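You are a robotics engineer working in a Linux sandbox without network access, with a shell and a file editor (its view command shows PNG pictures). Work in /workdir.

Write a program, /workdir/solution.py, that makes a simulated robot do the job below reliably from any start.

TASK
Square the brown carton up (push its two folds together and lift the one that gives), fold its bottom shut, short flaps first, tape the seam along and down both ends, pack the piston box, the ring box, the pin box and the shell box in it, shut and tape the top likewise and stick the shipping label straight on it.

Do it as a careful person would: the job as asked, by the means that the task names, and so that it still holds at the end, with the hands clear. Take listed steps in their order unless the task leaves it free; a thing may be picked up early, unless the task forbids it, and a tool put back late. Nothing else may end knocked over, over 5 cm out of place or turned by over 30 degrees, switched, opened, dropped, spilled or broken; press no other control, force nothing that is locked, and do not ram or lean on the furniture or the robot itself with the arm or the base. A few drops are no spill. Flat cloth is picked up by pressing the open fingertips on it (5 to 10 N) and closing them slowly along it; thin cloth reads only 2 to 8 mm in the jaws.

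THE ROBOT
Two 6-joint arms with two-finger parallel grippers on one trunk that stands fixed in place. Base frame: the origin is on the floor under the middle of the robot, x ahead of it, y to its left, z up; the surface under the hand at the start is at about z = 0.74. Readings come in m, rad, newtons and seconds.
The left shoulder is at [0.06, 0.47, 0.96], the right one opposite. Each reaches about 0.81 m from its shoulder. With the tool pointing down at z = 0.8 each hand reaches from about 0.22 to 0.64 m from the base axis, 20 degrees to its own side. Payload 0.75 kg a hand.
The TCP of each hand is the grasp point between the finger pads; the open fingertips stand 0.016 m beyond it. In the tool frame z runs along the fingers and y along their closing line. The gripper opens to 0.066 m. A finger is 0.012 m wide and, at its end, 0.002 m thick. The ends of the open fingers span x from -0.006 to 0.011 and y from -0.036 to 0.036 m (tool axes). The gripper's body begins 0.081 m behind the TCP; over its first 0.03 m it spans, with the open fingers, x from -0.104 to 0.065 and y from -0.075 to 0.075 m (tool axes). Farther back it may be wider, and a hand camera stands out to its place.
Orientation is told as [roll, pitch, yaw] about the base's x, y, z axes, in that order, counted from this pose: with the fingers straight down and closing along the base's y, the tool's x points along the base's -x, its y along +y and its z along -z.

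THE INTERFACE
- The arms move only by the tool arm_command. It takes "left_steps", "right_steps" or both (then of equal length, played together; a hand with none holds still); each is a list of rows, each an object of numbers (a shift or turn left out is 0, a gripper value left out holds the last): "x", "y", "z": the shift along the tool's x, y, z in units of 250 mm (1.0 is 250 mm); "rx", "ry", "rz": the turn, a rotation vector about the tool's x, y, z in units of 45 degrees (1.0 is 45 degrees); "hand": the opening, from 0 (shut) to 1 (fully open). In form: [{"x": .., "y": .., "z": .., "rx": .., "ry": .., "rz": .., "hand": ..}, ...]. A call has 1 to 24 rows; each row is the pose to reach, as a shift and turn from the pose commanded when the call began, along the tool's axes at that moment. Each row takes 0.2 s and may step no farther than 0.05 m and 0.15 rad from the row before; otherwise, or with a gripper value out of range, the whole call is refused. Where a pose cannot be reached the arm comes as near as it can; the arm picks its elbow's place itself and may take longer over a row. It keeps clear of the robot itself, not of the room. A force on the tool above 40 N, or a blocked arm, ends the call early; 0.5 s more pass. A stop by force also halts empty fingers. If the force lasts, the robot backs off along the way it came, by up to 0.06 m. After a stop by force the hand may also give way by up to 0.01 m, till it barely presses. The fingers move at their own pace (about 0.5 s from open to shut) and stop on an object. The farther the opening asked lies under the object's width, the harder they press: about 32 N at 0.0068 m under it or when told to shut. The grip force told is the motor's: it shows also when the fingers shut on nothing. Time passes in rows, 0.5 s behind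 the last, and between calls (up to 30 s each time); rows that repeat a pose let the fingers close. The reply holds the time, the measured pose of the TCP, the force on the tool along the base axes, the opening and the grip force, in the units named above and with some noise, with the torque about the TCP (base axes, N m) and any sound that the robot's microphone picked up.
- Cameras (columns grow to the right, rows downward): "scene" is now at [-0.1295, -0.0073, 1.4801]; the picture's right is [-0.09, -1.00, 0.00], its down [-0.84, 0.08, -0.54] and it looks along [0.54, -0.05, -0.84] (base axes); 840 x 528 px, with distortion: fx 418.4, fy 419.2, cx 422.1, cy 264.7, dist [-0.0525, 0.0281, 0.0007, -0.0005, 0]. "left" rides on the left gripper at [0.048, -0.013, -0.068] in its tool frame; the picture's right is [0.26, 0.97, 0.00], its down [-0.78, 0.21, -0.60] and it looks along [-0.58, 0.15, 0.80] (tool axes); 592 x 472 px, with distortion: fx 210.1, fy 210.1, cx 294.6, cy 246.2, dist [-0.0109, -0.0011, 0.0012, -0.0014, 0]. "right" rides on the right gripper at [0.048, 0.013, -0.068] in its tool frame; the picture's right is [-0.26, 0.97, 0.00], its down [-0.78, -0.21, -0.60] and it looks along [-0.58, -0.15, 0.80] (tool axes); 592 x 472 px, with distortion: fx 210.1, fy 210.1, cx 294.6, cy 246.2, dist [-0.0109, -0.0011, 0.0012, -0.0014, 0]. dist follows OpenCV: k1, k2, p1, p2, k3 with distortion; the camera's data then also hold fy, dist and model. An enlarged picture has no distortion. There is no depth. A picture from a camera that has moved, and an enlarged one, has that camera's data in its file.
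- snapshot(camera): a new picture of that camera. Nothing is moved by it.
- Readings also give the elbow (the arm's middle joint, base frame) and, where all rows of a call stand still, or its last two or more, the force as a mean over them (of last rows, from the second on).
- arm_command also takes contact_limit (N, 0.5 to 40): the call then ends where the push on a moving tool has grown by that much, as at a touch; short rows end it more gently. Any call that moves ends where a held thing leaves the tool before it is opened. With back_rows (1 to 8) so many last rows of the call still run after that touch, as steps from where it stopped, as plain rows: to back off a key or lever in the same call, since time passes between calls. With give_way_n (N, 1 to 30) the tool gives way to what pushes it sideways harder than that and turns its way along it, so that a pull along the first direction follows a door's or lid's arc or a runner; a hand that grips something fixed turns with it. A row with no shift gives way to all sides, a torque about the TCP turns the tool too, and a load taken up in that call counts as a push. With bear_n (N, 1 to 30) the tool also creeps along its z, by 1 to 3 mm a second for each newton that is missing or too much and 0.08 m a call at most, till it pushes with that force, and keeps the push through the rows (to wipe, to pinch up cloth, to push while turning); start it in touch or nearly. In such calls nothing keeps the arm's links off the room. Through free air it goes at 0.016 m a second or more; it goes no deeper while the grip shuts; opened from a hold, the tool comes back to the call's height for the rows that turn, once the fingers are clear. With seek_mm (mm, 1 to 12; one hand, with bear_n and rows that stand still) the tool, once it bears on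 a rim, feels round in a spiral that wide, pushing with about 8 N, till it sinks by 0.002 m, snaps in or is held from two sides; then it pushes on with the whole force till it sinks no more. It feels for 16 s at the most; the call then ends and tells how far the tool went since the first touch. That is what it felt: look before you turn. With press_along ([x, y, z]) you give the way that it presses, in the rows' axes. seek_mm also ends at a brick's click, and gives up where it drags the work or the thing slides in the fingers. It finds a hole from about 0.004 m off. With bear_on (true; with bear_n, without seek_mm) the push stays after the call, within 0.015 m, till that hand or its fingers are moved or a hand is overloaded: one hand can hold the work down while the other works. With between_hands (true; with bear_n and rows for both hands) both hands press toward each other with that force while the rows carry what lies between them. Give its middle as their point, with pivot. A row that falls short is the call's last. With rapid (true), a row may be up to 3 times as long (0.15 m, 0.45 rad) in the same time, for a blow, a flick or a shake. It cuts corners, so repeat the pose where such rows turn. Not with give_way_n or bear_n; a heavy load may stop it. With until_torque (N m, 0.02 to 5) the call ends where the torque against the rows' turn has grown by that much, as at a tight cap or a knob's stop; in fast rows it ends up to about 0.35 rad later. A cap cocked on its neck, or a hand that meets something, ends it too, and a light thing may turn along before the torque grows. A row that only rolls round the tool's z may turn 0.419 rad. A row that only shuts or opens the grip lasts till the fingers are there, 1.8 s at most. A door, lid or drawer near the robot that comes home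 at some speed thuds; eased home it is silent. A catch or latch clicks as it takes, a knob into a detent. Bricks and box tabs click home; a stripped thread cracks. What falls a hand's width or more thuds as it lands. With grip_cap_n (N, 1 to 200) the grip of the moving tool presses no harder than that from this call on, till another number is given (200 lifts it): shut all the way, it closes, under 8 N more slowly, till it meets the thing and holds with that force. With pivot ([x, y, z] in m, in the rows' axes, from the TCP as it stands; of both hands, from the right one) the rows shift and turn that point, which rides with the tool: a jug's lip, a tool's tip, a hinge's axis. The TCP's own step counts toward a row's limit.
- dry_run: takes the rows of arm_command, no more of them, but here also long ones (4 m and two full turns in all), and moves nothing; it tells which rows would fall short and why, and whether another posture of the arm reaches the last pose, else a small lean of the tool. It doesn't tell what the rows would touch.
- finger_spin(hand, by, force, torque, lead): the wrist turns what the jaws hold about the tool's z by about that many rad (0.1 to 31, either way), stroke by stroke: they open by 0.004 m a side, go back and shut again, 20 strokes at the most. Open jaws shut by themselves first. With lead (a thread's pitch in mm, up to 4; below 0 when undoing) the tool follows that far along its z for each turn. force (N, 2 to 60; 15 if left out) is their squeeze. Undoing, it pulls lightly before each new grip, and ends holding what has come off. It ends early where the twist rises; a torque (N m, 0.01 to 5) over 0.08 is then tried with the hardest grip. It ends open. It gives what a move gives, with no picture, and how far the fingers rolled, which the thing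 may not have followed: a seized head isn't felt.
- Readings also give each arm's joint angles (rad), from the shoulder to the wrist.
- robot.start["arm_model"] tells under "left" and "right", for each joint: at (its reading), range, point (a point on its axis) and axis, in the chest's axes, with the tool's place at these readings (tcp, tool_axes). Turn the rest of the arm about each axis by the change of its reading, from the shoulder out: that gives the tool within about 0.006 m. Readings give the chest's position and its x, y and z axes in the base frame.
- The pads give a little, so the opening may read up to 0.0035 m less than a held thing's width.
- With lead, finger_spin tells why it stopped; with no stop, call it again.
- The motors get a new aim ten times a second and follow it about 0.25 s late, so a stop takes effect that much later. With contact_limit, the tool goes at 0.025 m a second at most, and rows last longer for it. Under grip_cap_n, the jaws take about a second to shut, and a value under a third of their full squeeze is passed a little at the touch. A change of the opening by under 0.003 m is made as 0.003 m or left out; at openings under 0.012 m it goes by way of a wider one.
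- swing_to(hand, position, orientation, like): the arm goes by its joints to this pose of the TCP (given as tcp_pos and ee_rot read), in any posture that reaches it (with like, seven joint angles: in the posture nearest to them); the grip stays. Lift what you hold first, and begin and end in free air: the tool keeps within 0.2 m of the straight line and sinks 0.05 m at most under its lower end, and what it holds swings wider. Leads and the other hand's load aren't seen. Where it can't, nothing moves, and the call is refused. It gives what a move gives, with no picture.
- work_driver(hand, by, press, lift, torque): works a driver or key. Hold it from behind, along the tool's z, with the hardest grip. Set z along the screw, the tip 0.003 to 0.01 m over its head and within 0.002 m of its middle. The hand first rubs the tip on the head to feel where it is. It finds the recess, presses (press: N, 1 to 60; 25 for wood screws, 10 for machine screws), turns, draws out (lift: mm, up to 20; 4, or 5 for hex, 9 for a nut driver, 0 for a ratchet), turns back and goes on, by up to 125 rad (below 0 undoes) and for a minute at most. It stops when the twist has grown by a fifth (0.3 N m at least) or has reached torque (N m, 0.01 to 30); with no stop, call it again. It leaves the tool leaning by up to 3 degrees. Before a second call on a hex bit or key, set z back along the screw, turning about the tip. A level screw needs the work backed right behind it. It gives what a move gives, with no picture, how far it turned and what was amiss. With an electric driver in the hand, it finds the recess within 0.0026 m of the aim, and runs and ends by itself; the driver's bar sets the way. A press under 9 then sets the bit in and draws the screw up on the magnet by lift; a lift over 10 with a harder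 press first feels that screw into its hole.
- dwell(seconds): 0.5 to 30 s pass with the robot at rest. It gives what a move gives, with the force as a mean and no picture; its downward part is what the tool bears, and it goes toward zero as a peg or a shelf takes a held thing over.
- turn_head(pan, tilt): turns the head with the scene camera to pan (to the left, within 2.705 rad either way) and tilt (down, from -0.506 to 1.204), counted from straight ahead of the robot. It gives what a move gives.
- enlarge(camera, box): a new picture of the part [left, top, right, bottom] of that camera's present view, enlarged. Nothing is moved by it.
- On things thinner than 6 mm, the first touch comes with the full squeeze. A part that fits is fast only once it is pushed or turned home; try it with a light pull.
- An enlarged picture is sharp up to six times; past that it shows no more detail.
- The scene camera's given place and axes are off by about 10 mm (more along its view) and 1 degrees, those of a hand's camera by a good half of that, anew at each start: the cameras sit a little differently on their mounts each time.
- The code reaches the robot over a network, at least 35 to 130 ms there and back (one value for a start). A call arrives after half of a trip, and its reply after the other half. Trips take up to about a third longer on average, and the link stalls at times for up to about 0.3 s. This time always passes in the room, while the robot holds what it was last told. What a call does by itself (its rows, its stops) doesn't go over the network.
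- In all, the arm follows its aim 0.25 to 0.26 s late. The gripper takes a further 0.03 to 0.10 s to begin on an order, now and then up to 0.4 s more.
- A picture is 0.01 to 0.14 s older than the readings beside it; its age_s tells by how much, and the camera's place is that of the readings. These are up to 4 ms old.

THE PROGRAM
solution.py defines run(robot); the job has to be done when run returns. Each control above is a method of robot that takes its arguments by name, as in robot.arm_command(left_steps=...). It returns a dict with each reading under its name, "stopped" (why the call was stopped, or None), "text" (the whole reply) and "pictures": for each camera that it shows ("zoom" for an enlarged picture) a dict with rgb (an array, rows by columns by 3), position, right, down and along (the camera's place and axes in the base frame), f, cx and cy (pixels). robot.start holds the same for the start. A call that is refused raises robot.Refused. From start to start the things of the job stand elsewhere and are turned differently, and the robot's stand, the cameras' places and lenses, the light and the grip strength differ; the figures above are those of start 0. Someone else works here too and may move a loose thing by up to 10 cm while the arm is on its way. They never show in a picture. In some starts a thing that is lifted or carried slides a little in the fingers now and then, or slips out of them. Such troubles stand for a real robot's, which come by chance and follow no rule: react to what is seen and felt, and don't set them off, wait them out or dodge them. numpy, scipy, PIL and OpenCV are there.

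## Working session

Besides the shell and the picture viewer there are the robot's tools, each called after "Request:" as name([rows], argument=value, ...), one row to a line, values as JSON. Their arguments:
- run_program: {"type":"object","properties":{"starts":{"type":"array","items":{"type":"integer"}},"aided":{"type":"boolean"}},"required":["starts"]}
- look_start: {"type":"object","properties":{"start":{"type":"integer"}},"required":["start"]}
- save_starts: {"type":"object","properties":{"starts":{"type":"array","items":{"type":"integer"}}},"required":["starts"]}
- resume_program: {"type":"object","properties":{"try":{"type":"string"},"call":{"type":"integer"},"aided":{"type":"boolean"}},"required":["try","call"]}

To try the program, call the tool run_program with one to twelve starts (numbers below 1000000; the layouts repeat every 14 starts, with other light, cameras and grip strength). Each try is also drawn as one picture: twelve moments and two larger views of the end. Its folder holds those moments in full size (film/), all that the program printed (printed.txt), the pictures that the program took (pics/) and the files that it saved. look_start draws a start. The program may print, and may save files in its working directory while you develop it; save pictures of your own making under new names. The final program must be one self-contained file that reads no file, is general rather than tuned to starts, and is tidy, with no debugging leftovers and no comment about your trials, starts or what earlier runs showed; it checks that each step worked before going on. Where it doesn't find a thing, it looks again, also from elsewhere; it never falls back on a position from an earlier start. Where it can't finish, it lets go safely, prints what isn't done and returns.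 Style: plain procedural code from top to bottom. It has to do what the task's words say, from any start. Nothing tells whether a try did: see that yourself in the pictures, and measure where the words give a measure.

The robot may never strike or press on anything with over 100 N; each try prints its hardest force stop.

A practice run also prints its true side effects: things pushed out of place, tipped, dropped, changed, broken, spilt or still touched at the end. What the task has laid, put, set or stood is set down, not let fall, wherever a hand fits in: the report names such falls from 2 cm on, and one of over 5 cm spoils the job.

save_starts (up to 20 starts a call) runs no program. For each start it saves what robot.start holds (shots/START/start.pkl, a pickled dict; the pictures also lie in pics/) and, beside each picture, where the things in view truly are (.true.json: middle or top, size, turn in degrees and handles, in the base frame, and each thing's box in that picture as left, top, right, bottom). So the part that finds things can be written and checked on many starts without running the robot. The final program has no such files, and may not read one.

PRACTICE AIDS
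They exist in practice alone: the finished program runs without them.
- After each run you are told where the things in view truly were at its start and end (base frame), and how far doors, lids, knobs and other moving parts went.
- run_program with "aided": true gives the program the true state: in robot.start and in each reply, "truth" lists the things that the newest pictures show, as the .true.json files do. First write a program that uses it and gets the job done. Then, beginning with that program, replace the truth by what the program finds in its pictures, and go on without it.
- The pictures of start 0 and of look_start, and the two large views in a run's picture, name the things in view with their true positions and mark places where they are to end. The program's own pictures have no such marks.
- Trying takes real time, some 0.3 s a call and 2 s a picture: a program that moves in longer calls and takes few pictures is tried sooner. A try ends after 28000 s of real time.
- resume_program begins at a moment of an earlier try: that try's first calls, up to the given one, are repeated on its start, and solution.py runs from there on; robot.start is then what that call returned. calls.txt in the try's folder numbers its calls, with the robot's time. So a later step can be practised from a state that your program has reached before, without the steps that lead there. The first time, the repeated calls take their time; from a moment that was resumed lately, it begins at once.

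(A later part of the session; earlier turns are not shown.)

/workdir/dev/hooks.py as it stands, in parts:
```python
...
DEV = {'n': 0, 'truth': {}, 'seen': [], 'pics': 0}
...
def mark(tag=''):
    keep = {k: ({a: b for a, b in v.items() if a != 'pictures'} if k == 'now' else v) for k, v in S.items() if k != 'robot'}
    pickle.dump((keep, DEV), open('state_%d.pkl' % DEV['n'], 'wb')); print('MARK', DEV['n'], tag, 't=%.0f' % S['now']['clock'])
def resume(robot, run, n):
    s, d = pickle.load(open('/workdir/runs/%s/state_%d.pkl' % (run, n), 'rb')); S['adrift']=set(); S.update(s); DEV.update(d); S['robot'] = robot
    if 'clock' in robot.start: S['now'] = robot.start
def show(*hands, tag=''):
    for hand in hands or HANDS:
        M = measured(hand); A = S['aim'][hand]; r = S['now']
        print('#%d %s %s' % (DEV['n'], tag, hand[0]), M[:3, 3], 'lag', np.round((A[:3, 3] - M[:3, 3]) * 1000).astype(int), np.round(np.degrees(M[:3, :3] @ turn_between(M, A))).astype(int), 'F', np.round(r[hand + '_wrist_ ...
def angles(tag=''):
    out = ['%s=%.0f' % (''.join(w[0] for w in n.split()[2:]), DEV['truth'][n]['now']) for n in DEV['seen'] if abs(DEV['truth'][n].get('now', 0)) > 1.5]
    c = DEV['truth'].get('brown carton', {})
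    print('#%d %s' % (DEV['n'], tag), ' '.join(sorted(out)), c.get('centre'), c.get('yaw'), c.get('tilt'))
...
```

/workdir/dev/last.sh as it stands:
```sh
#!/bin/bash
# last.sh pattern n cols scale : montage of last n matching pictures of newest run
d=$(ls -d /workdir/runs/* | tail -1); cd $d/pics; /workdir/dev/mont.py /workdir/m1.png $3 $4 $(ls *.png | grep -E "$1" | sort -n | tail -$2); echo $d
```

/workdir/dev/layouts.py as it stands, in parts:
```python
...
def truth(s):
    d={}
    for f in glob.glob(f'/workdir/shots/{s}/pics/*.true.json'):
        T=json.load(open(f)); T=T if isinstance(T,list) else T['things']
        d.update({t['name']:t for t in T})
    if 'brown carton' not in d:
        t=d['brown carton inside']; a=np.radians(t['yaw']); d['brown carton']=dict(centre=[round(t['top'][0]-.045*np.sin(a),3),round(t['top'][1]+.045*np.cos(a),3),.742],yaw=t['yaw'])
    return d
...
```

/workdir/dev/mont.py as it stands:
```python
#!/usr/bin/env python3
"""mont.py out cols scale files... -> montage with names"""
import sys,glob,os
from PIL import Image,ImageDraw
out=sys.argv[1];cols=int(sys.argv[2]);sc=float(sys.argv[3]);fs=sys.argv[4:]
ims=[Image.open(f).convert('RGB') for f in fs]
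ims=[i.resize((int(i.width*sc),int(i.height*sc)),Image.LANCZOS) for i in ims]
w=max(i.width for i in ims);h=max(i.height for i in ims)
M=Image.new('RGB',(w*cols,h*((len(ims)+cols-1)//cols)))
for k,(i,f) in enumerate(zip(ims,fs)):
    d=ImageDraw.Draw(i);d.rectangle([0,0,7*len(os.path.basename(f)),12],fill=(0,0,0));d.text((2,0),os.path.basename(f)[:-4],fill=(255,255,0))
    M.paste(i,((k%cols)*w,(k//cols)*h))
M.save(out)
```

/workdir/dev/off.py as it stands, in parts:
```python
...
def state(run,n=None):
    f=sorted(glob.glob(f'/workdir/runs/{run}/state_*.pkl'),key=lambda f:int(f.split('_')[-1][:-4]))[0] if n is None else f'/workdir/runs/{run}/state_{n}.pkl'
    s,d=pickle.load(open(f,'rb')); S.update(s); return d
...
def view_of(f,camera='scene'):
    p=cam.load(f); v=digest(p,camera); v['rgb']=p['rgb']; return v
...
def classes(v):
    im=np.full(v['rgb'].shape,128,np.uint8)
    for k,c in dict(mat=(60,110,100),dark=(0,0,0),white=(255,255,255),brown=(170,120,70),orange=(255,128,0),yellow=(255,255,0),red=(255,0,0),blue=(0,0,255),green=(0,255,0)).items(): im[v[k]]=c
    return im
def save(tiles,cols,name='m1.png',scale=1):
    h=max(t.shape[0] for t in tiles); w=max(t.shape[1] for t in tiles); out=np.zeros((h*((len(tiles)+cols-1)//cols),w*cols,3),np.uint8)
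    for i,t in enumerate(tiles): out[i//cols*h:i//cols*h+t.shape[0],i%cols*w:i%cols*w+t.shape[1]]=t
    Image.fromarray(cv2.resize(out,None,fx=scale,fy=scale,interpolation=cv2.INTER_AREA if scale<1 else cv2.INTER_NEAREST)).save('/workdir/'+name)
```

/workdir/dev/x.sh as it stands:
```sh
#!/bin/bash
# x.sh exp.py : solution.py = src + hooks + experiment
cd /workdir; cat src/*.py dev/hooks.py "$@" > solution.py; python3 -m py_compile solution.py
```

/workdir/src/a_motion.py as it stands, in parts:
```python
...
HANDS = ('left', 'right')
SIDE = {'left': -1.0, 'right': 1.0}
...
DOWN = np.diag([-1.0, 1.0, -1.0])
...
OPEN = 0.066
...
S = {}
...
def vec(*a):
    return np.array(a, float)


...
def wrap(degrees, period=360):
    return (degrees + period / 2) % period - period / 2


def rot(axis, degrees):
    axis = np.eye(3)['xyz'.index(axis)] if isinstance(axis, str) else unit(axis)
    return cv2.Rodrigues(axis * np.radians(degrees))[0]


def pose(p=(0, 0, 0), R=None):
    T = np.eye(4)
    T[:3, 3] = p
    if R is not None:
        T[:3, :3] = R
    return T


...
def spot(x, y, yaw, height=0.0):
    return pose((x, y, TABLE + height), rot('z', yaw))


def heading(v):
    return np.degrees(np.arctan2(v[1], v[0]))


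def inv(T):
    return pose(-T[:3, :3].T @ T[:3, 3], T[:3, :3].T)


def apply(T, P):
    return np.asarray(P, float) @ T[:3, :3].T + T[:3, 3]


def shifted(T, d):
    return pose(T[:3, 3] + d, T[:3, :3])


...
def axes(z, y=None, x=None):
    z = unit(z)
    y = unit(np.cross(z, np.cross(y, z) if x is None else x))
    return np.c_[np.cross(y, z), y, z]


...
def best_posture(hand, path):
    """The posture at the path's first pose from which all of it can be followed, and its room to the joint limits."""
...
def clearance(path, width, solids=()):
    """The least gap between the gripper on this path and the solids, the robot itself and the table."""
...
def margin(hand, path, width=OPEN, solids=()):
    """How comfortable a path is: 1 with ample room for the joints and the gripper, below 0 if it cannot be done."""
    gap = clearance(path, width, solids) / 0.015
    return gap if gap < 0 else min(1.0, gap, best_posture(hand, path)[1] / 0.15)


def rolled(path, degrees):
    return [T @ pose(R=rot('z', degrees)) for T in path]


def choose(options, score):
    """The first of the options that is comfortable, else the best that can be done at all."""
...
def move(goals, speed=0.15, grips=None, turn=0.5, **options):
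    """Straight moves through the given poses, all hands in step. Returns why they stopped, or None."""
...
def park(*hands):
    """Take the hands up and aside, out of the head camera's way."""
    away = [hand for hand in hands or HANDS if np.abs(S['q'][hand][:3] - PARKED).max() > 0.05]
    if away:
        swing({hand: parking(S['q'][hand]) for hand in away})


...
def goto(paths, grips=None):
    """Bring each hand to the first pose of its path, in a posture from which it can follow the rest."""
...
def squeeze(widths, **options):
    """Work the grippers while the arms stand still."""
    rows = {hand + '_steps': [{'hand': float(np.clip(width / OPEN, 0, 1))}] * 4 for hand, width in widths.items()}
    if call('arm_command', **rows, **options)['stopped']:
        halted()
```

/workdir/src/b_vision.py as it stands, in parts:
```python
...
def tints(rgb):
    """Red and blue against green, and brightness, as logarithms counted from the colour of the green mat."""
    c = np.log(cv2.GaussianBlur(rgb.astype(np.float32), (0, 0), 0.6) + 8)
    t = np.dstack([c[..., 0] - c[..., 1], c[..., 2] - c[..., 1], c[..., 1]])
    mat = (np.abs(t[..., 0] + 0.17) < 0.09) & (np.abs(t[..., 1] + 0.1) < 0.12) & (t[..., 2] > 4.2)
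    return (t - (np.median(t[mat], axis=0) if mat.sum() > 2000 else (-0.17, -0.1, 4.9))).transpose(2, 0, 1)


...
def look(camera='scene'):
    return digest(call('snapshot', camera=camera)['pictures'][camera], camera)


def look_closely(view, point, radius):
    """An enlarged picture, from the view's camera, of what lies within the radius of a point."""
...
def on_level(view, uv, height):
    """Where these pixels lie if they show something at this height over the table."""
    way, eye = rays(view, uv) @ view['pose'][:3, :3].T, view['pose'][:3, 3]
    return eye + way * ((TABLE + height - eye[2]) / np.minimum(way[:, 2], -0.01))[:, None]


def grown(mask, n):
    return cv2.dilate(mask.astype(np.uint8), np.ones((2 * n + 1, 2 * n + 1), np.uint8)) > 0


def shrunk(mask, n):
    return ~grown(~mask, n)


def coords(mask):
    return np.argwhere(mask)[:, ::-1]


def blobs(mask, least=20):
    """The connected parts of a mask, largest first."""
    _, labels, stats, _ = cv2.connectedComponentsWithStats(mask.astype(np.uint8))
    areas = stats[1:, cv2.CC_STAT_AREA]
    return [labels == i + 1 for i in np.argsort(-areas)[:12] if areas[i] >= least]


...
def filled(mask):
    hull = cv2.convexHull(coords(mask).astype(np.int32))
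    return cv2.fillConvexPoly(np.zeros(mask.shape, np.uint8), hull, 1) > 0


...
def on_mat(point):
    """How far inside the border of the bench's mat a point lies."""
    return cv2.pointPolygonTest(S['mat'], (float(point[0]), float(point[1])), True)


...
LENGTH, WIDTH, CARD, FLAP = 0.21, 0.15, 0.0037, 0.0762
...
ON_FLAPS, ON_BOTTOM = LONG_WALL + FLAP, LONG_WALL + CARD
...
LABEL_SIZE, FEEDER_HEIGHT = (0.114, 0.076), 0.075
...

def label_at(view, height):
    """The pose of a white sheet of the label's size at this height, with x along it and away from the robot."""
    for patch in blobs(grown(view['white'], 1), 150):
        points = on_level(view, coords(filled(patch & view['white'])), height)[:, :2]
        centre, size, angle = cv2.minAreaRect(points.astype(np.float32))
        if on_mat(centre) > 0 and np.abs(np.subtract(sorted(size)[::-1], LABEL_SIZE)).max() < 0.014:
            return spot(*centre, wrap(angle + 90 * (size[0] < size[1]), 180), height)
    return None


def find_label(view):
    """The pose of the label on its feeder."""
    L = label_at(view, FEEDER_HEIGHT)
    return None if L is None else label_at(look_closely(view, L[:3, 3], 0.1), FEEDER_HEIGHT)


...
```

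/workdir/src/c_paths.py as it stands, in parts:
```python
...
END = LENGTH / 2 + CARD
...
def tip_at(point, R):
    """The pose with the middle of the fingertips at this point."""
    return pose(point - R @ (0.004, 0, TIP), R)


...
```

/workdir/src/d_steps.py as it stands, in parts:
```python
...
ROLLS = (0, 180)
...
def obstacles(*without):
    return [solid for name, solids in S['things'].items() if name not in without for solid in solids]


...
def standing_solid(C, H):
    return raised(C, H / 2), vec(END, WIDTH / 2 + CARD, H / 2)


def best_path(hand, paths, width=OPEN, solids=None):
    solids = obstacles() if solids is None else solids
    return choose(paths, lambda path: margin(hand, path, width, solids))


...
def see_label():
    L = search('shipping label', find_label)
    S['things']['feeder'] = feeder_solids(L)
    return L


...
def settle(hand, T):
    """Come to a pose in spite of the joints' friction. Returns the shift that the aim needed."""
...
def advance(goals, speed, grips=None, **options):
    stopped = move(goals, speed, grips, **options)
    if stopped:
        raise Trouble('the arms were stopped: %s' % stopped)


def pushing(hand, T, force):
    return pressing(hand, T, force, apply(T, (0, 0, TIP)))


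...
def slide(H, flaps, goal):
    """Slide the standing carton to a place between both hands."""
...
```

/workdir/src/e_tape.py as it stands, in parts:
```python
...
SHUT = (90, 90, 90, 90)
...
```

View /workdir/m1.png

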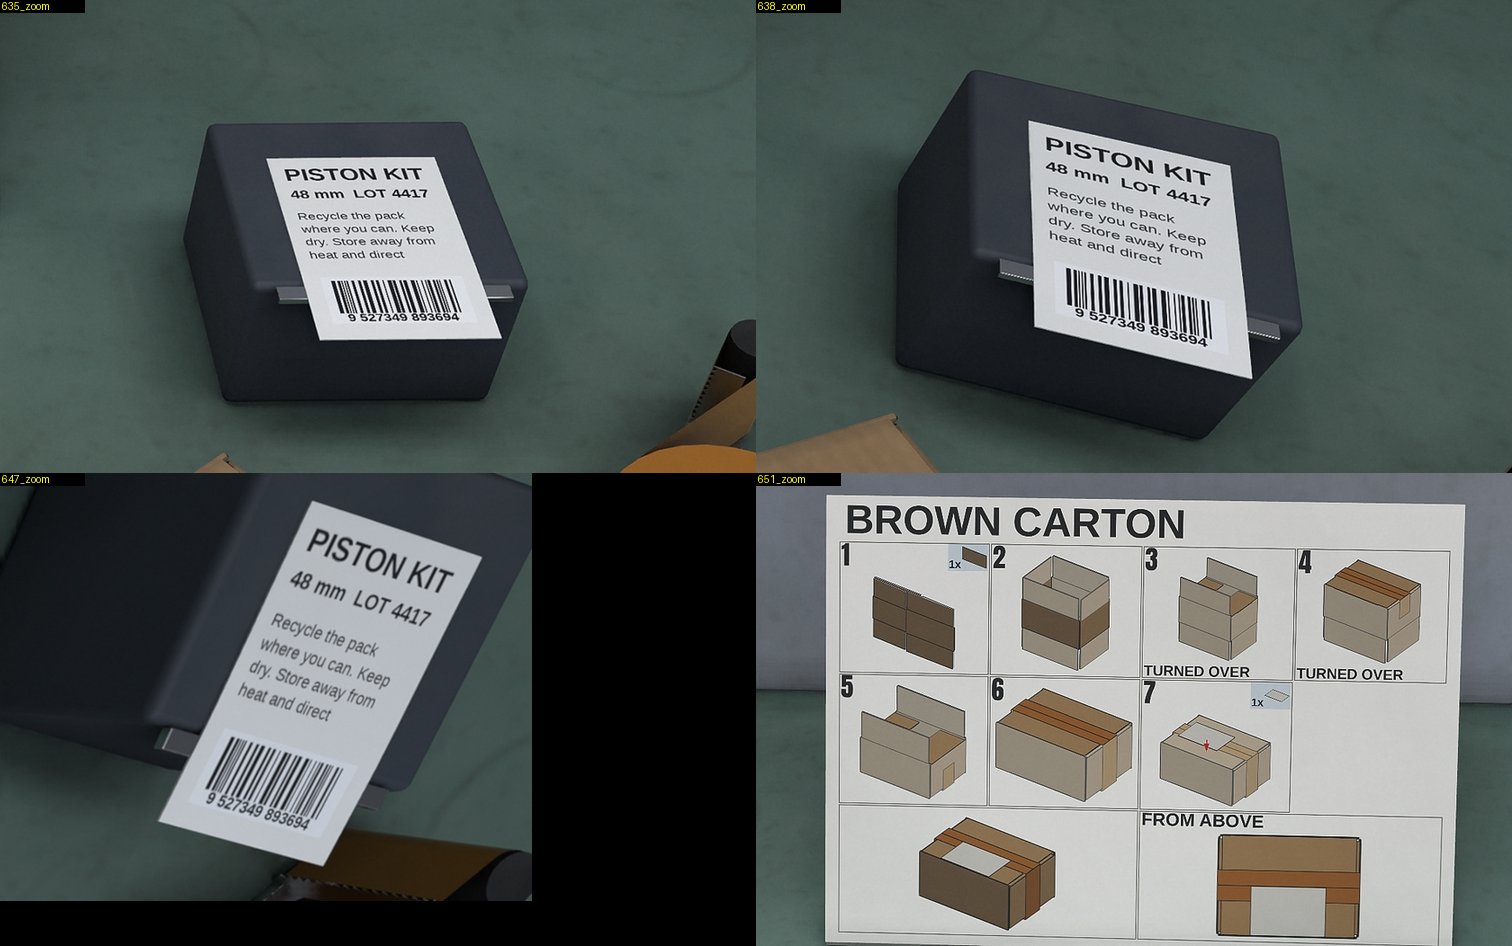

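```bash
cd /workdir && cat > /tmp/s.py <<'E'
exec(open('/workdir/dev/off.py').read())
state('052_start6',581)
tiles=[]
for n in ('634_scene','635_zoom','638_zoom','633_zoom','621_scene'):
    v=view_of(f'runs/052_start6/pics/{n}.png'); print(n,label_at(v,FEEDER_HEIGHT) is not None)
    for patch in blobs(grown(v['white'],1),150)[:3]:
        P=on_level(v,coords(filled(patch&v['white'])),FEEDER_HEIGHT)[:,:2]; print('   ',np.round(cv2.minAreaRect(P.astype(np.float32))[1],3),patch.sum())
    if n=='635_zoom':
        t=tints(v['rgb']); print(t[:,200,330],t[:,365,500],t[:,50,50]); tiles.append(classes(v))
    if n=='633_zoom': tiles.append(v['rgb'])
save(tiles,2)
E
python3 /tmp/s.py
```

```text
634_scene True
    [6.23  1.324] 38790
    [1.032 0.457] 14816
    [0.579 0.606] 14046
635_zoom False
    [0.091 0.115] 40111
[0.189 0.073 0.814] [0.19  0.073 0.84 ] [-0.033 -0.013 -0.156]
638_zoom False
    [0.098 0.116] 53668
633_zoom True
    [0.393 0.042] 7993
    [0.084 0.115] 5477
621_scene True
    [6.311 1.327] 40084
    [1.032 0.457] 14901
    [0.579 0.606] 14053
```

```bash
cd /workdir && python3 - <<'E'
p='src/b_vision.py'; s=open(p).read()
a=s.index('def label_at'); b=s.index('def find_label')
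s=s[:a]+'''def white_sheets(view):
    """White patches with their print filled in and without thin glints that touch them."""
    borders = cv2.findContours(view['white'].astype(np.uint8), cv2.RETR_EXTERNAL, cv2.CHAIN_APPROX_SIMPLE)[0]
    solid = cv2.drawContours(np.zeros(view['white'].shape, np.uint8), borders, -1, 1, -1) > 0
    n = int(view['K'][0, 0] / 400) + 1
    return blobs(grown(shrunk(solid, n), n + 1) & solid, 150)


def label_at(view, height):
    """The pose of a white sheet of the label's size at this height, with x along it and away from the robot."""
    for patch in white_sheets(view):
        centre, size, angle = cv2.minAreaRect(on_level(view, coords(patch), height)[:, :2].astype(np.float32))
        if on_mat(centre) > 0 and np.abs(np.subtract(sorted(size)[::-1], LABEL_SIZE)).max() < 0.014:
            return spot(*centre, wrap(angle + 90 * (size[0] < size[1]), 180), height)
    return None


'''+s[b:]
open(p,'w').write(s)
E
cat > /tmp/s.py <<'E'
exec(open('/workdir/dev/off.py').read())
state('052_start6',581)
def xyz(T): return None if T is None else '(%.4f %.4f %.1f)'%(T[0,3],T[1,3],heading(T[:3,0]))
for n in ('634_scene','635_zoom','637_scene','638_zoom','641_scene','642_zoom','621_scene'):
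    v=view_of(f'runs/052_start6/pics/{n}.png'); print(n,xyz(label_at(v,FEEDER_HEIGHT)))
import layouts
S['mount']['scene']=np.eye(4); S['mat']=np.array([[[.2,.7]],[[.8,.7]],[[.8,-.9]],[[.2,-.9]]],np.float32)
for s in sorted(os.listdir('shots'),key=int):
    v=view_of(f'shots/{s}/pics/000_scene.png'); t=layouts.truth(s).get('shipping label'); print(s,xyz(label_at(v,FEEDER_HEIGHT)),t and (t['centre'],t['yaw']+90))
E
python3 /tmp/s.py
```

```text
634_scene (0.6132 -0.3128 -0.6)
635_zoom (0.6120 -0.3135 -0.7)
637_scene (0.6125 -0.3139 -0.5)
638_zoom (0.6112 -0.3142 -0.4)
641_scene (0.6153 -0.3140 -0.4)
642_zoom (0.6135 -0.3144 -0.3)
621_scene (0.6132 -0.3128 -0.6)
0 (0.7404 -0.3997 21.7) ([0.722, -0.371, 0.815], 23.0)
1 None ([0.625, -0.335, 0.815], 5.0)
2 None ([0.696, -0.315, 0.815], -27.0)
3 (0.5970 -0.5073 -25.1) ([0.586, -0.512, 0.815], -26.0)
4 (0.7186 -0.3736 -18.8) ([0.711, -0.368, 0.815], -25.0)
5 (0.6687 -0.4360 -13.9) ([0.649, -0.426, 0.815], -14.0)
6 (0.6072 -0.3081 1.1) ([0.615, -0.31, 0.815], 0.0)
7 None ([0.714, -0.285, 0.815], 2.0)
8 (0.5971 -0.3473 -16.8) ([0.611, -0.372, 0.815], -18.0)
9 None ([0.717, -0.242, 0.815], 27.0)
10 None ([0.639, -0.248, 0.815], -19.0)
11 (0.6732 -0.2255 -1.5) ([0.686, -0.21, 0.815], -1.0)
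12 None ([0.672, -0.2, 0.815], 14.0)
13 (0.6013 -0.2461 0.9) ([0.615, -0.26, 0.815], 0.0)
```

```bash
cd /workdir && cat > src/g_label.py <<'E'


# ---------------------------------------------------------------- the label

BITE = 0.014


def label_hold(tilt, skew, roll):
    """The tool in the label's frame: one finger over its overhanging end and one under it."""
    R = rot('z', skew) @ rot('y', tilt) @ axes((1, 0, 0), y=(0, 0, 1)) @ rot('z', roll)
    return tip_at(vec(BITE - LABEL_SIZE[0] / 2, 0, 0), R)


def drawing_path(L, hold):
    """Down before the feeder, in to the label's end, and back and up with it."""
    return [L @ shifted(hold, (x, 0, z)) for x, z in ((-0.05, 0.12), (-0.045, 0), (0, 0), (-0.03, 0.008), (-0.07, 0.03), (-0.09, 0.14))]
E
cat > dev/e1.py <<'E'
def rep(tag=''):
    t=DEV['truth']['shipping label']; print('#%d %s'%(DEV['n'],tag),{k:v for k,v in t.items() if k not in('name','box')},'' if 'shipping label' in DEV['seen'] else 'OLD')
def run(robot):
    resume(robot,'052_start6',581); H=ON_BOTTOM
    slide(H,SHUT,S['packing']); C=S['carton']; angles(xyz(C)); mark('slid')
    for hand in HANDS:
        s=SIDE[hand]; R=rot('y',s*55)@DOWN@rot('z',90+90*s)
        T=C@pose((s*0.24,0,0.14),R)
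        T=best_path(hand,[rolled([T],r) for r in (0,90,180,270)])[0]
        goto({hand:[T]},{hand:OPEN}); v=look(hand); look_closely(v,apply(C,(s*END,0,0.05)),0.1)
    park()
    L=see_label(); print(xyz(L)); rep()
    solids=obstacles('feeder')+[standing_solid(C,H)]
    opt=choose([(t,k,r) for t in (15,25,35) for k in (0,20,-20) for r in ROLLS],lambda o:margin('right',drawing_path(L,label_hold(*o)),0.03,solids)); print(opt)
    path=drawing_path(L,label_hold(*opt))
    goto({'right':path},{'right':0.028}); advance({'right':path[1]},0.08); d=settle('right',path[1]); look('right')
    advance({'right':shifted(path[2],d)},0.04); settle('right',path[2]); show('right'); look('right'); v=look(); look_closely(v,L[:3,3],0.13); mark('at label')
    squeeze({'right':0}); show('right'); look('right'); rep()
    for T in path[3:]:
        move({'right':T},0.04); show('right'); look_closely(v,apply(T,(0,0,0.04)),0.13); rep()
    look('right'); mark('label taken')
E
dev/x.sh dev/e1.py
```

```text
(no output)
```

Request:
resume_program(try="052_start6", call=581, aided=true)

```text
start 6: the program ran to its end; ended at 1035 s after 40 calls; force stops 0; side effects: pk label is still touched; picture: runs/053_start6/film.png
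truly, at the start (base frame, m): brown carton middle [0.415, 0.035, 0.742], turned -90.0 degrees; piston box middle [0.56, 0.275, 0.766], turned -33.0 degrees; brown carton inside top [0.37, 0.035, 0.818], turned -90.0 degrees; ring box middle [0.335, 0.339, 0.75], turned -177.0 degrees; pin box middle [0.611, 0.187, 0.752], turned -18.0 degrees; shell box middle [0.448, 0.37, 0.754], turned -120.0 degrees; shipping label middle [0.615, -0.31, 0.815], turned -90.0 degrees; brown carton back bottom flap middle [0.326, -0.115, 0.751], turned to 0.0 degrees (shut 90.0, open 0.0); brown carton back wall middle [0.415, -0.115, 0.751], turned to 178.0 degrees (shut 90.0, open 0.0); brown carton front bottom flap middle [0.326, 0.035, 0.742], turned to 0.0 degrees (shut 90.0, open 0.0); brown carton left bottom flap middle [0.33, 0.065, 0.748], turned to 0.0 degrees (shut 90.0, open 0.0); brown carton left wall middle [0.415, 0.065, 0.748], turned to 2.0 degrees (shut 90.0, open 0.0); brown carton back top flap middle [0.504, -0.115, 0.751], turned to 0.0 degrees (shut 90.0, open 0.0); brown carton front top flap middle [0.504, 0.035, 0.742], turned to 0.0 degrees (shut 90.0, open 0.0); brown carton left top flap middle [0.5, 0.065, 0.748], turned to 0.0 degrees (shut 90.0, open 0.0); label feeder middle [0.641, -0.31, 0.777], turned -90.0 degrees
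truly, at the end (base frame, m): brown carton middle [0.454, 0.021, 0.792], turned -90.0 degrees; shipping label middle [0.52, -0.31, 0.93], turned -90.0 degrees; red tape gun middle [0.427, -0.438, 0.769], turned 8.0 degrees; label feeder middle [0.641, -0.31, 0.777], turned -90.0 degrees; brown carton right wall middle [0.376, -0.086, 0.792], turned to 89.3 degrees (shut 90.0, open 0.0); brown carton right top flap middle [0.376, -0.048, 0.836], turned to 94.7 degrees (shut 90.0, open 0.0); brown carton front top flap middle [0.415, 0.021, 0.843], turned to 90.6 degrees (shut 90.0, open 0.0); brown carton back top flap middle [0.338, 0.02, 0.843], turned to 90.4 degrees (shut 90.0, open 0.0); brown carton front bottom flap middle [0.415, 0.021, 0.742], turned to 90.0 degrees (shut 90.0, open 0.0); brown carton back wall middle [0.3, 0.02, 0.792], turned to 90.7 degrees (shut 90.0, open 0.0); brown carton left top flap middle [0.378, 0.089, 0.836], turned to 95.3 degrees (shut 90.0, open 0.0)
truly, parts that move: brown carton back bottom flap turns from 90 (shut) to 0 (open) degrees: 0 at the start, 0 to 90 on the way, 90 at the end; brown carton back wall turns from 90 (shut) to 0 (open) degrees: 178 at the start, 90.7 to 178 on the way, 90.7 at the end; brown carton front bottom flap turns from 90 (shut) to 0 (open) degrees: 0 at the start, 0 to 90.4 on the way, 90 at the end; brown carton left bottom flap turns from 90 (shut) to 0 (open) degrees: 0 at the start, 0 to 90.1 on the way, 89.7 at the end; brown carton left wall turns from 90 (shut) to 0 (open) degrees: 2 at the start, 2 to 89.3 on the way, 89.3 at the end; brown carton back top flap turns from 90 (shut) to 0 (open) degrees: 0 at the start, -64.4 to 90.7 on the way, 90.4 at the end; brown carton front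 top flap turns from 90 (shut) to 0 (open) degrees: 0 at the start, -57.6 to 90.6 on the way, 90.6 at the end; brown carton left top flap turns from 90 (shut) to 0 (open) degrees: 0 at the start, 0 to 95.4 on the way, 95.3 at the end
#595 (0.374 0.017 -91)  [0.454, 0.021, 0.792] -90.0 90
MARK 595 slid t=1004
(0.612 -0.314 -0)
#604  {'centre': [0.615, -0.31, 0.815], 'size': [0.076, 0.114, 0.0], 'yaw': -90.0, 'tilt': 0, 'foot_top_z': [0.814, 0.816]} 
(15, 0, 0)
#609  r [ 0.553 -0.318  0.819] lag [1 0 1] [0 0 0] F [-4 -1  4] o 28.1 
MARK 612 at label t=1026
#613  r [ 0.555 -0.317  0.822] lag [-2  0 -3] [0 1 0] F [-16  -4  11] o 1.3 
#614  {'centre': [0.616, -0.31, 0.817], 'size': [0.076, 0.114, 0.0], 'yaw': -90.0, 'tilt': 0, 'foot_top_z': [0.815, 0.819]} 
#615  r [ 0.525 -0.315  0.825] lag [-2 -1  2] [0 0 0] F [ 4  0 -4] o 0.0 
#616  {'centre': [0.586, -0.309, 0.819], 'size': [0.076, 0.114, 0.0], 'yaw': -90.0, 'tilt': 5, 'foot_top_z': [0.813, 0.824]} 
#617  r [ 0.484 -0.315  0.848] lag [ 0 -1  1] [0 0 0] F [ 3  1 -4] o 0.0 
#618  {'centre': [0.543, -0.308, 0.831], 'size': [0.076, 0.114, 0.0], 'yaw': -90.0, 'tilt': 17, 'foot_top_z': [0.815, 0.846]} 
#619  r [ 0.464 -0.317  0.956] lag [0 1 4] [0 0 0] F [ 2  2 -4] o 0.0 
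#620  {'centre': [0.52, -0.31, 0.929], 'size': [0.076, 0.114, 0.0], 'yaw': -90.0, 'tilt': 30, 'foot_top_z': [0.904, 0.955]} 
MARK 621 label taken t=1035
```

```bash
cd /workdir/runs/053_start6/pics && ls | grep png | sort -n | tail -20 | tr '\n' ' '; /workdir/dev/mont.py /workdir/m1.png 4 0.55 $(ls *.png | sort -n | tail -17 | grep -v scene) && echo ok
```

```text
653_zoom.png 656_scene.png 657_zoom.png 664_scene.png 665_zoom.png 667_left.png 668_zoom.png 670_right.png 671_zoom.png 673_scene.png 674_zoom.png 678_right.png 680_right.png 681_scene.png 682_zoom.png 684_right.png 686_zoom.png 688_zoom.png 690_zoom.png 691_right.png ok
```

View /workdir/m1.png

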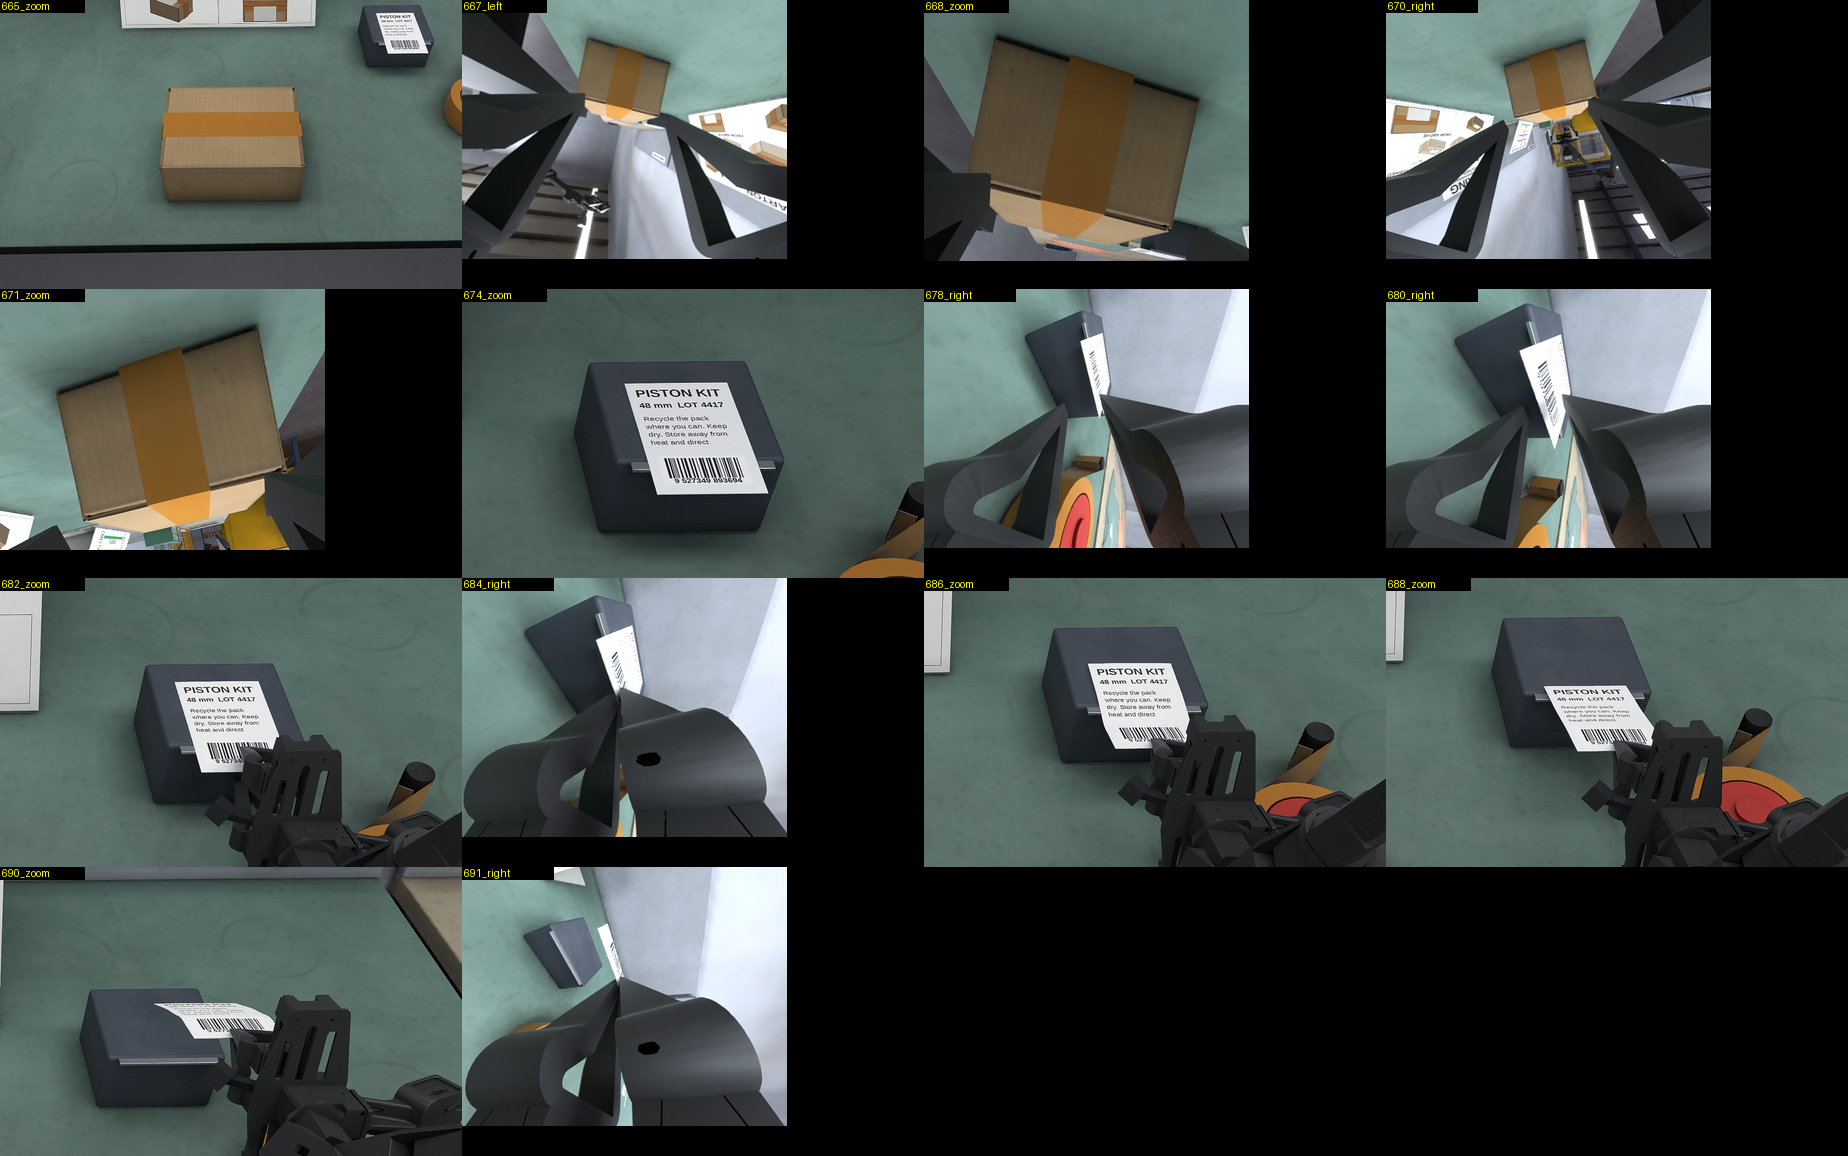

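```bash
cd /workdir && cat >> src/g_label.py <<'E'


def label_place(C):
    """Where the label belongs: along the farther top flap, with its x toward the left hand."""
    return C @ pose((0, 0.035, ON_BOTTOM + CARD), rot('z', 180))


def laying_path(C, hold):
    """The hanging end of the label touches down first; the hand then sinks and draws back so that it lies flat."""
    return [label_place(C) @ shifted(hold, (x, 0, z)) for x, z in (
        (0.013, 0.13), (0.013, 0.062), (0.013, 0.047), (0.006, 0.032), (0.002, 0.02), (0.001, 0.012))]


def smoother(C, x, z):
    """The left fingertips over the label's middle line."""
    return label_place(C) @ tip_at(vec(x, 0, z + 0.003), rot('y', -40) @ rot('z', 180) @ inv(pose(R=rot('z', 0)))[:3, :3] @ DOWN)
E
python3 - <<'E'
p='/workdir/src/g_label.py'; s=open(p).read()
s=s.replace("rot('y', -40) @ rot('z', 180) @ inv(pose(R=rot('z', 0)))[:3, :3] @ DOWN)","rot('y', 40) @ rot('z', roll) @ DOWN)").replace("def smoother(C, x, z)","def smoother(C, x, z, roll)")
open(p,'w').write(s)
E
cat > dev/e1.py <<'E'
def rep(tag=''):
    t=DEV['truth']['shipping label']; print('#%d %s'%(DEV['n'],tag),{k:v for k,v in t.items() if k not in('name','box','size')},'' if 'shipping label' in DEV['seen'] else 'OLD')
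def run(robot):
    resume(robot,'053_start6',621); H=ON_BOTTOM; C=S['carton']; hold=label_hold(15,0,0)
    path=laying_path(C,hold); P=label_place(C)[:3,3]; print(P,best_posture('right',path)[1],clearance(path,0,[standing_solid(C,H)]))
    goto({'right':path}); v=look()
    def pic(tag): look_closely(v,P,0.12); rep(tag)
    advance({'right':path[1]},0.06); d=settle('right',path[1]); pic('hover'); look('right')
    for T in path[2:]: advance({'right':shifted(T,d)},0.03); show('right'); pic('down')
    mark('laid')
    roll=choose(ROLLS,lambda r:margin('left',[smoother(C,x,z,r) for x,z in ((.045,.06),(.045,0),(-.05,0))],0)); print(roll)
    goto({'left':[smoother(C,x,z,roll) for x,z in ((.045,.06),(.045,0),(-.05,0))]},{'left':0})
    advance({'left':[smoother(C,.04,.01,roll),pushing('left',smoother(C,.04,0,roll),vec(0,0,-5))]},0.04); show(); pic('pressed')
    advance({'left':pushing('left',smoother(C,.0,0,roll),vec(0,0,-5))},0.03); show(); pic('wiped'); mark('held')
    squeeze({'right':0.012}); pic('opened')
    for x,z in ((-.012,.012),(-.035,.014),(-.07,.06)): advance({'right':label_place(C)@shifted(hold,(x,0,z))},0.03); show('right'); pic('back')
    park('right')
    advance({'left':pushing('left',smoother(C,-.052,0,roll),vec(0,0,-5))},0.03); show('left'); pic('wiped')
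    advance({'left':smoother(C,-.052,.06,roll)},0.06); park(); pic('done'); mark('done')
E
dev/x.sh dev/e1.py
```

```text
(no output)
```

Request:
resume_program(try="053_start6", call=621, aided=true)

```text
start 6: the program ran to its end; ended at 1086 s after 36 calls; force stops 0; side effects: none; picture: runs/054_start6/film.png
truly, at the start (base frame, m): brown carton middle [0.415, 0.035, 0.742], turned -90.0 degrees; piston box middle [0.56, 0.275, 0.766], turned -33.0 degrees; brown carton inside top [0.37, 0.035, 0.818], turned -90.0 degrees; ring box middle [0.335, 0.339, 0.75], turned -177.0 degrees; pin box middle [0.611, 0.187, 0.752], turned -18.0 degrees; shell box middle [0.448, 0.37, 0.754], turned -120.0 degrees; shipping label middle [0.615, -0.31, 0.815], turned -90.0 degrees; brown carton back bottom flap middle [0.326, -0.115, 0.751], turned to 0.0 degrees (shut 90.0, open 0.0); brown carton back wall middle [0.415, -0.115, 0.751], turned to 178.0 degrees (shut 90.0, open 0.0); brown carton front bottom flap middle [0.326, 0.035, 0.742], turned to 0.0 degrees (shut 90.0, open 0.0); brown carton left bottom flap middle [0.33, 0.065, 0.748], turned to 0.0 degrees (shut 90.0, open 0.0); brown carton left wall middle [0.415, 0.065, 0.748], turned to 2.0 degrees (shut 90.0, open 0.0); brown carton back top flap middle [0.504, -0.115, 0.751], turned to 0.0 degrees (shut 90.0, open 0.0); brown carton front top flap middle [0.504, 0.035, 0.742], turned to 0.0 degrees (shut 90.0, open 0.0); brown carton left top flap middle [0.5, 0.065, 0.748], turned to 0.0 degrees (shut 90.0, open 0.0); label feeder middle [0.641, -0.31, 0.777], turned -90.0 degrees
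truly, at the end (base frame, m): brown carton middle [0.451, -0.037, 0.792], turned -95.0 degrees; shipping label middle [0.412, -0.037, 0.846], turned -4.0 degrees
truly, parts that move: brown carton back bottom flap turns from 90 (shut) to 0 (open) degrees: 0 at the start, 0 to 0 on the way, 0 at the end; brown carton back wall turns from 90 (shut) to 0 (open) degrees: 178 at the start, 90.7 to 178 on the way, 90.7 at the end; brown carton front bottom flap turns from 90 (shut) to 0 (open) degrees: 0 at the start, 0 to 0 on the way, 0 at the end; brown carton left bottom flap turns from 90 (shut) to 0 (open) degrees: 0 at the start, 0 to 0 on the way, 0 at the end; brown carton left wall turns from 90 (shut) to 0 (open) degrees: 2 at the start, 2 to 89.3 on the way, 89.3 at the end; brown carton back top flap turns from 90 (shut) to 0 (open) degrees: 0 at the start, 0 to 90.5 on the way, 90.2 at the end; brown carton front top flap turns from 90 (shut) to 0 (open) degrees: 0 at the start, 0 to 90.6 on the way, 90.6 at the end; brown carton left top flap turns from 90 (shut) to 0 (open) degrees: 0 at the start, 0 to 95.4 on the way, 94.9 at the end
[0.409 0.017 0.848] 0.5274985986194551 0.008804797639139668
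#628 hover {'centre': [0.411, 0.028, 0.887], 'yaw': -1.0, 'tilt': 30, 'foot_top_z': [0.862, 0.913]} 
#630  r [ 0.413 -0.029  0.9  ] lag [ 0 -1 -1] [0 0 0] F [-1  0  1] o 0.0 
#631 down {'centre': [0.411, 0.027, 0.871], 'yaw': 0.0, 'tilt': 31, 'foot_top_z': [0.845, 0.897]} 
#632  r [ 0.414 -0.036  0.887] lag [-1 -1 -3] [0 0 0] F [1 2 2] o 0.0 
#633 down {'centre': [0.412, 0.023, 0.864], 'yaw': 0.0, 'tilt': 23, 'foot_top_z': [0.844, 0.885]} 
#634  r [ 0.415 -0.041  0.873] lag [-2 -1 -2] [0 0 0] F [1 0 2] o 0.0 
#635 down {'centre': [0.413, 0.021, 0.858], 'yaw': 0.0, 'tilt': 15, 'foot_top_z': [0.844, 0.872]} 
#636  r [ 0.415 -0.042  0.865] lag [-1  0 -1] [0 0 0] F [0 0 2] o 0.0 
#637 down {'centre': [0.412, 0.02, 0.853], 'yaw': 0.0, 'tilt': 9, 'foot_top_z': [0.844, 0.863]} 
MARK 637 laid t=1056
0
#640  l [0.409 0.071 0.861] lag [-2  2 -8] [1 1 0] F [0 1 8] o 0.0 
#640  r [ 0.415 -0.043  0.864] lag [-2  0  0] [0 0 0] F [0 1 0] o 0.0 
#641 pressed {'centre': [0.413, 0.019, 0.853], 'yaw': 0.0, 'tilt': 10, 'foot_top_z': [0.844, 0.861]} 
#642  l [0.417 0.035 0.862] lag [-10  -2 -10] [ 1  1 -1] F [-5 11  8] o 0.0 
#642  r [ 0.42  -0.046  0.864] lag [-6  4  0] [0 0 0] F [ 1 -4  1] o 0.0 
#643 wiped {'centre': [0.418, 0.015, 0.853], 'yaw': -1.0, 'tilt': 9, 'foot_top_z': [0.844, 0.861]} 
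MARK 643 held t=1069
#645 opened {'centre': [0.417, 0.015, 0.852], 'yaw': 0.0, 'tilt': 1, 'foot_top_z': [0.844, 0.861]} 
#646  r [ 0.412 -0.053  0.865] lag [ 0 -1 -1] [0 0 0] F [ 5  4 -3] o 11.9 
#647 back {'centre': [0.417, 0.014, 0.85], 'yaw': 0.0, 'tilt': 1, 'foot_top_z': [0.844, 0.857]} 
#648  r [ 0.412 -0.076  0.865] lag [-1  0  2] [0 0 0] F [ 4  2 -3] o 12.2 
#649 back {'centre': [0.417, 0.013, 0.846], 'yaw': 0.0, 'tilt': 1, 'foot_top_z': [0.844, 0.849]} 
#650  r [ 0.412 -0.112  0.91 ] lag [0 0 3] [0 0 0] F [ 4  2 -3] o 12.2 
#651 back {'centre': [0.417, 0.013, 0.846], 'yaw': 0.0, 'tilt': 1, 'foot_top_z': [0.844, 0.848]} 
#653  l [ 0.412 -0.019  0.861] lag [ -6   0 -11] [ 1  1 -1] F [-5  8  8] o 0.0 
#654 wiped {'centre': [0.413, -0.037, 0.846], 'yaw': -4.0, 'tilt': 1, 'foot_top_z': [0.844, 0.848]} 
#657 done {'centre': [0.412, -0.037, 0.846], 'yaw': -4.0, 'tilt': 1, 'foot_top_z': [0.844, 0.847]} 
MARK 657 done t=1086
```

```bash
cd /workdir && dev/last.sh zoom 12 4 0.55
```

```text
/workdir/runs/054_start6
```

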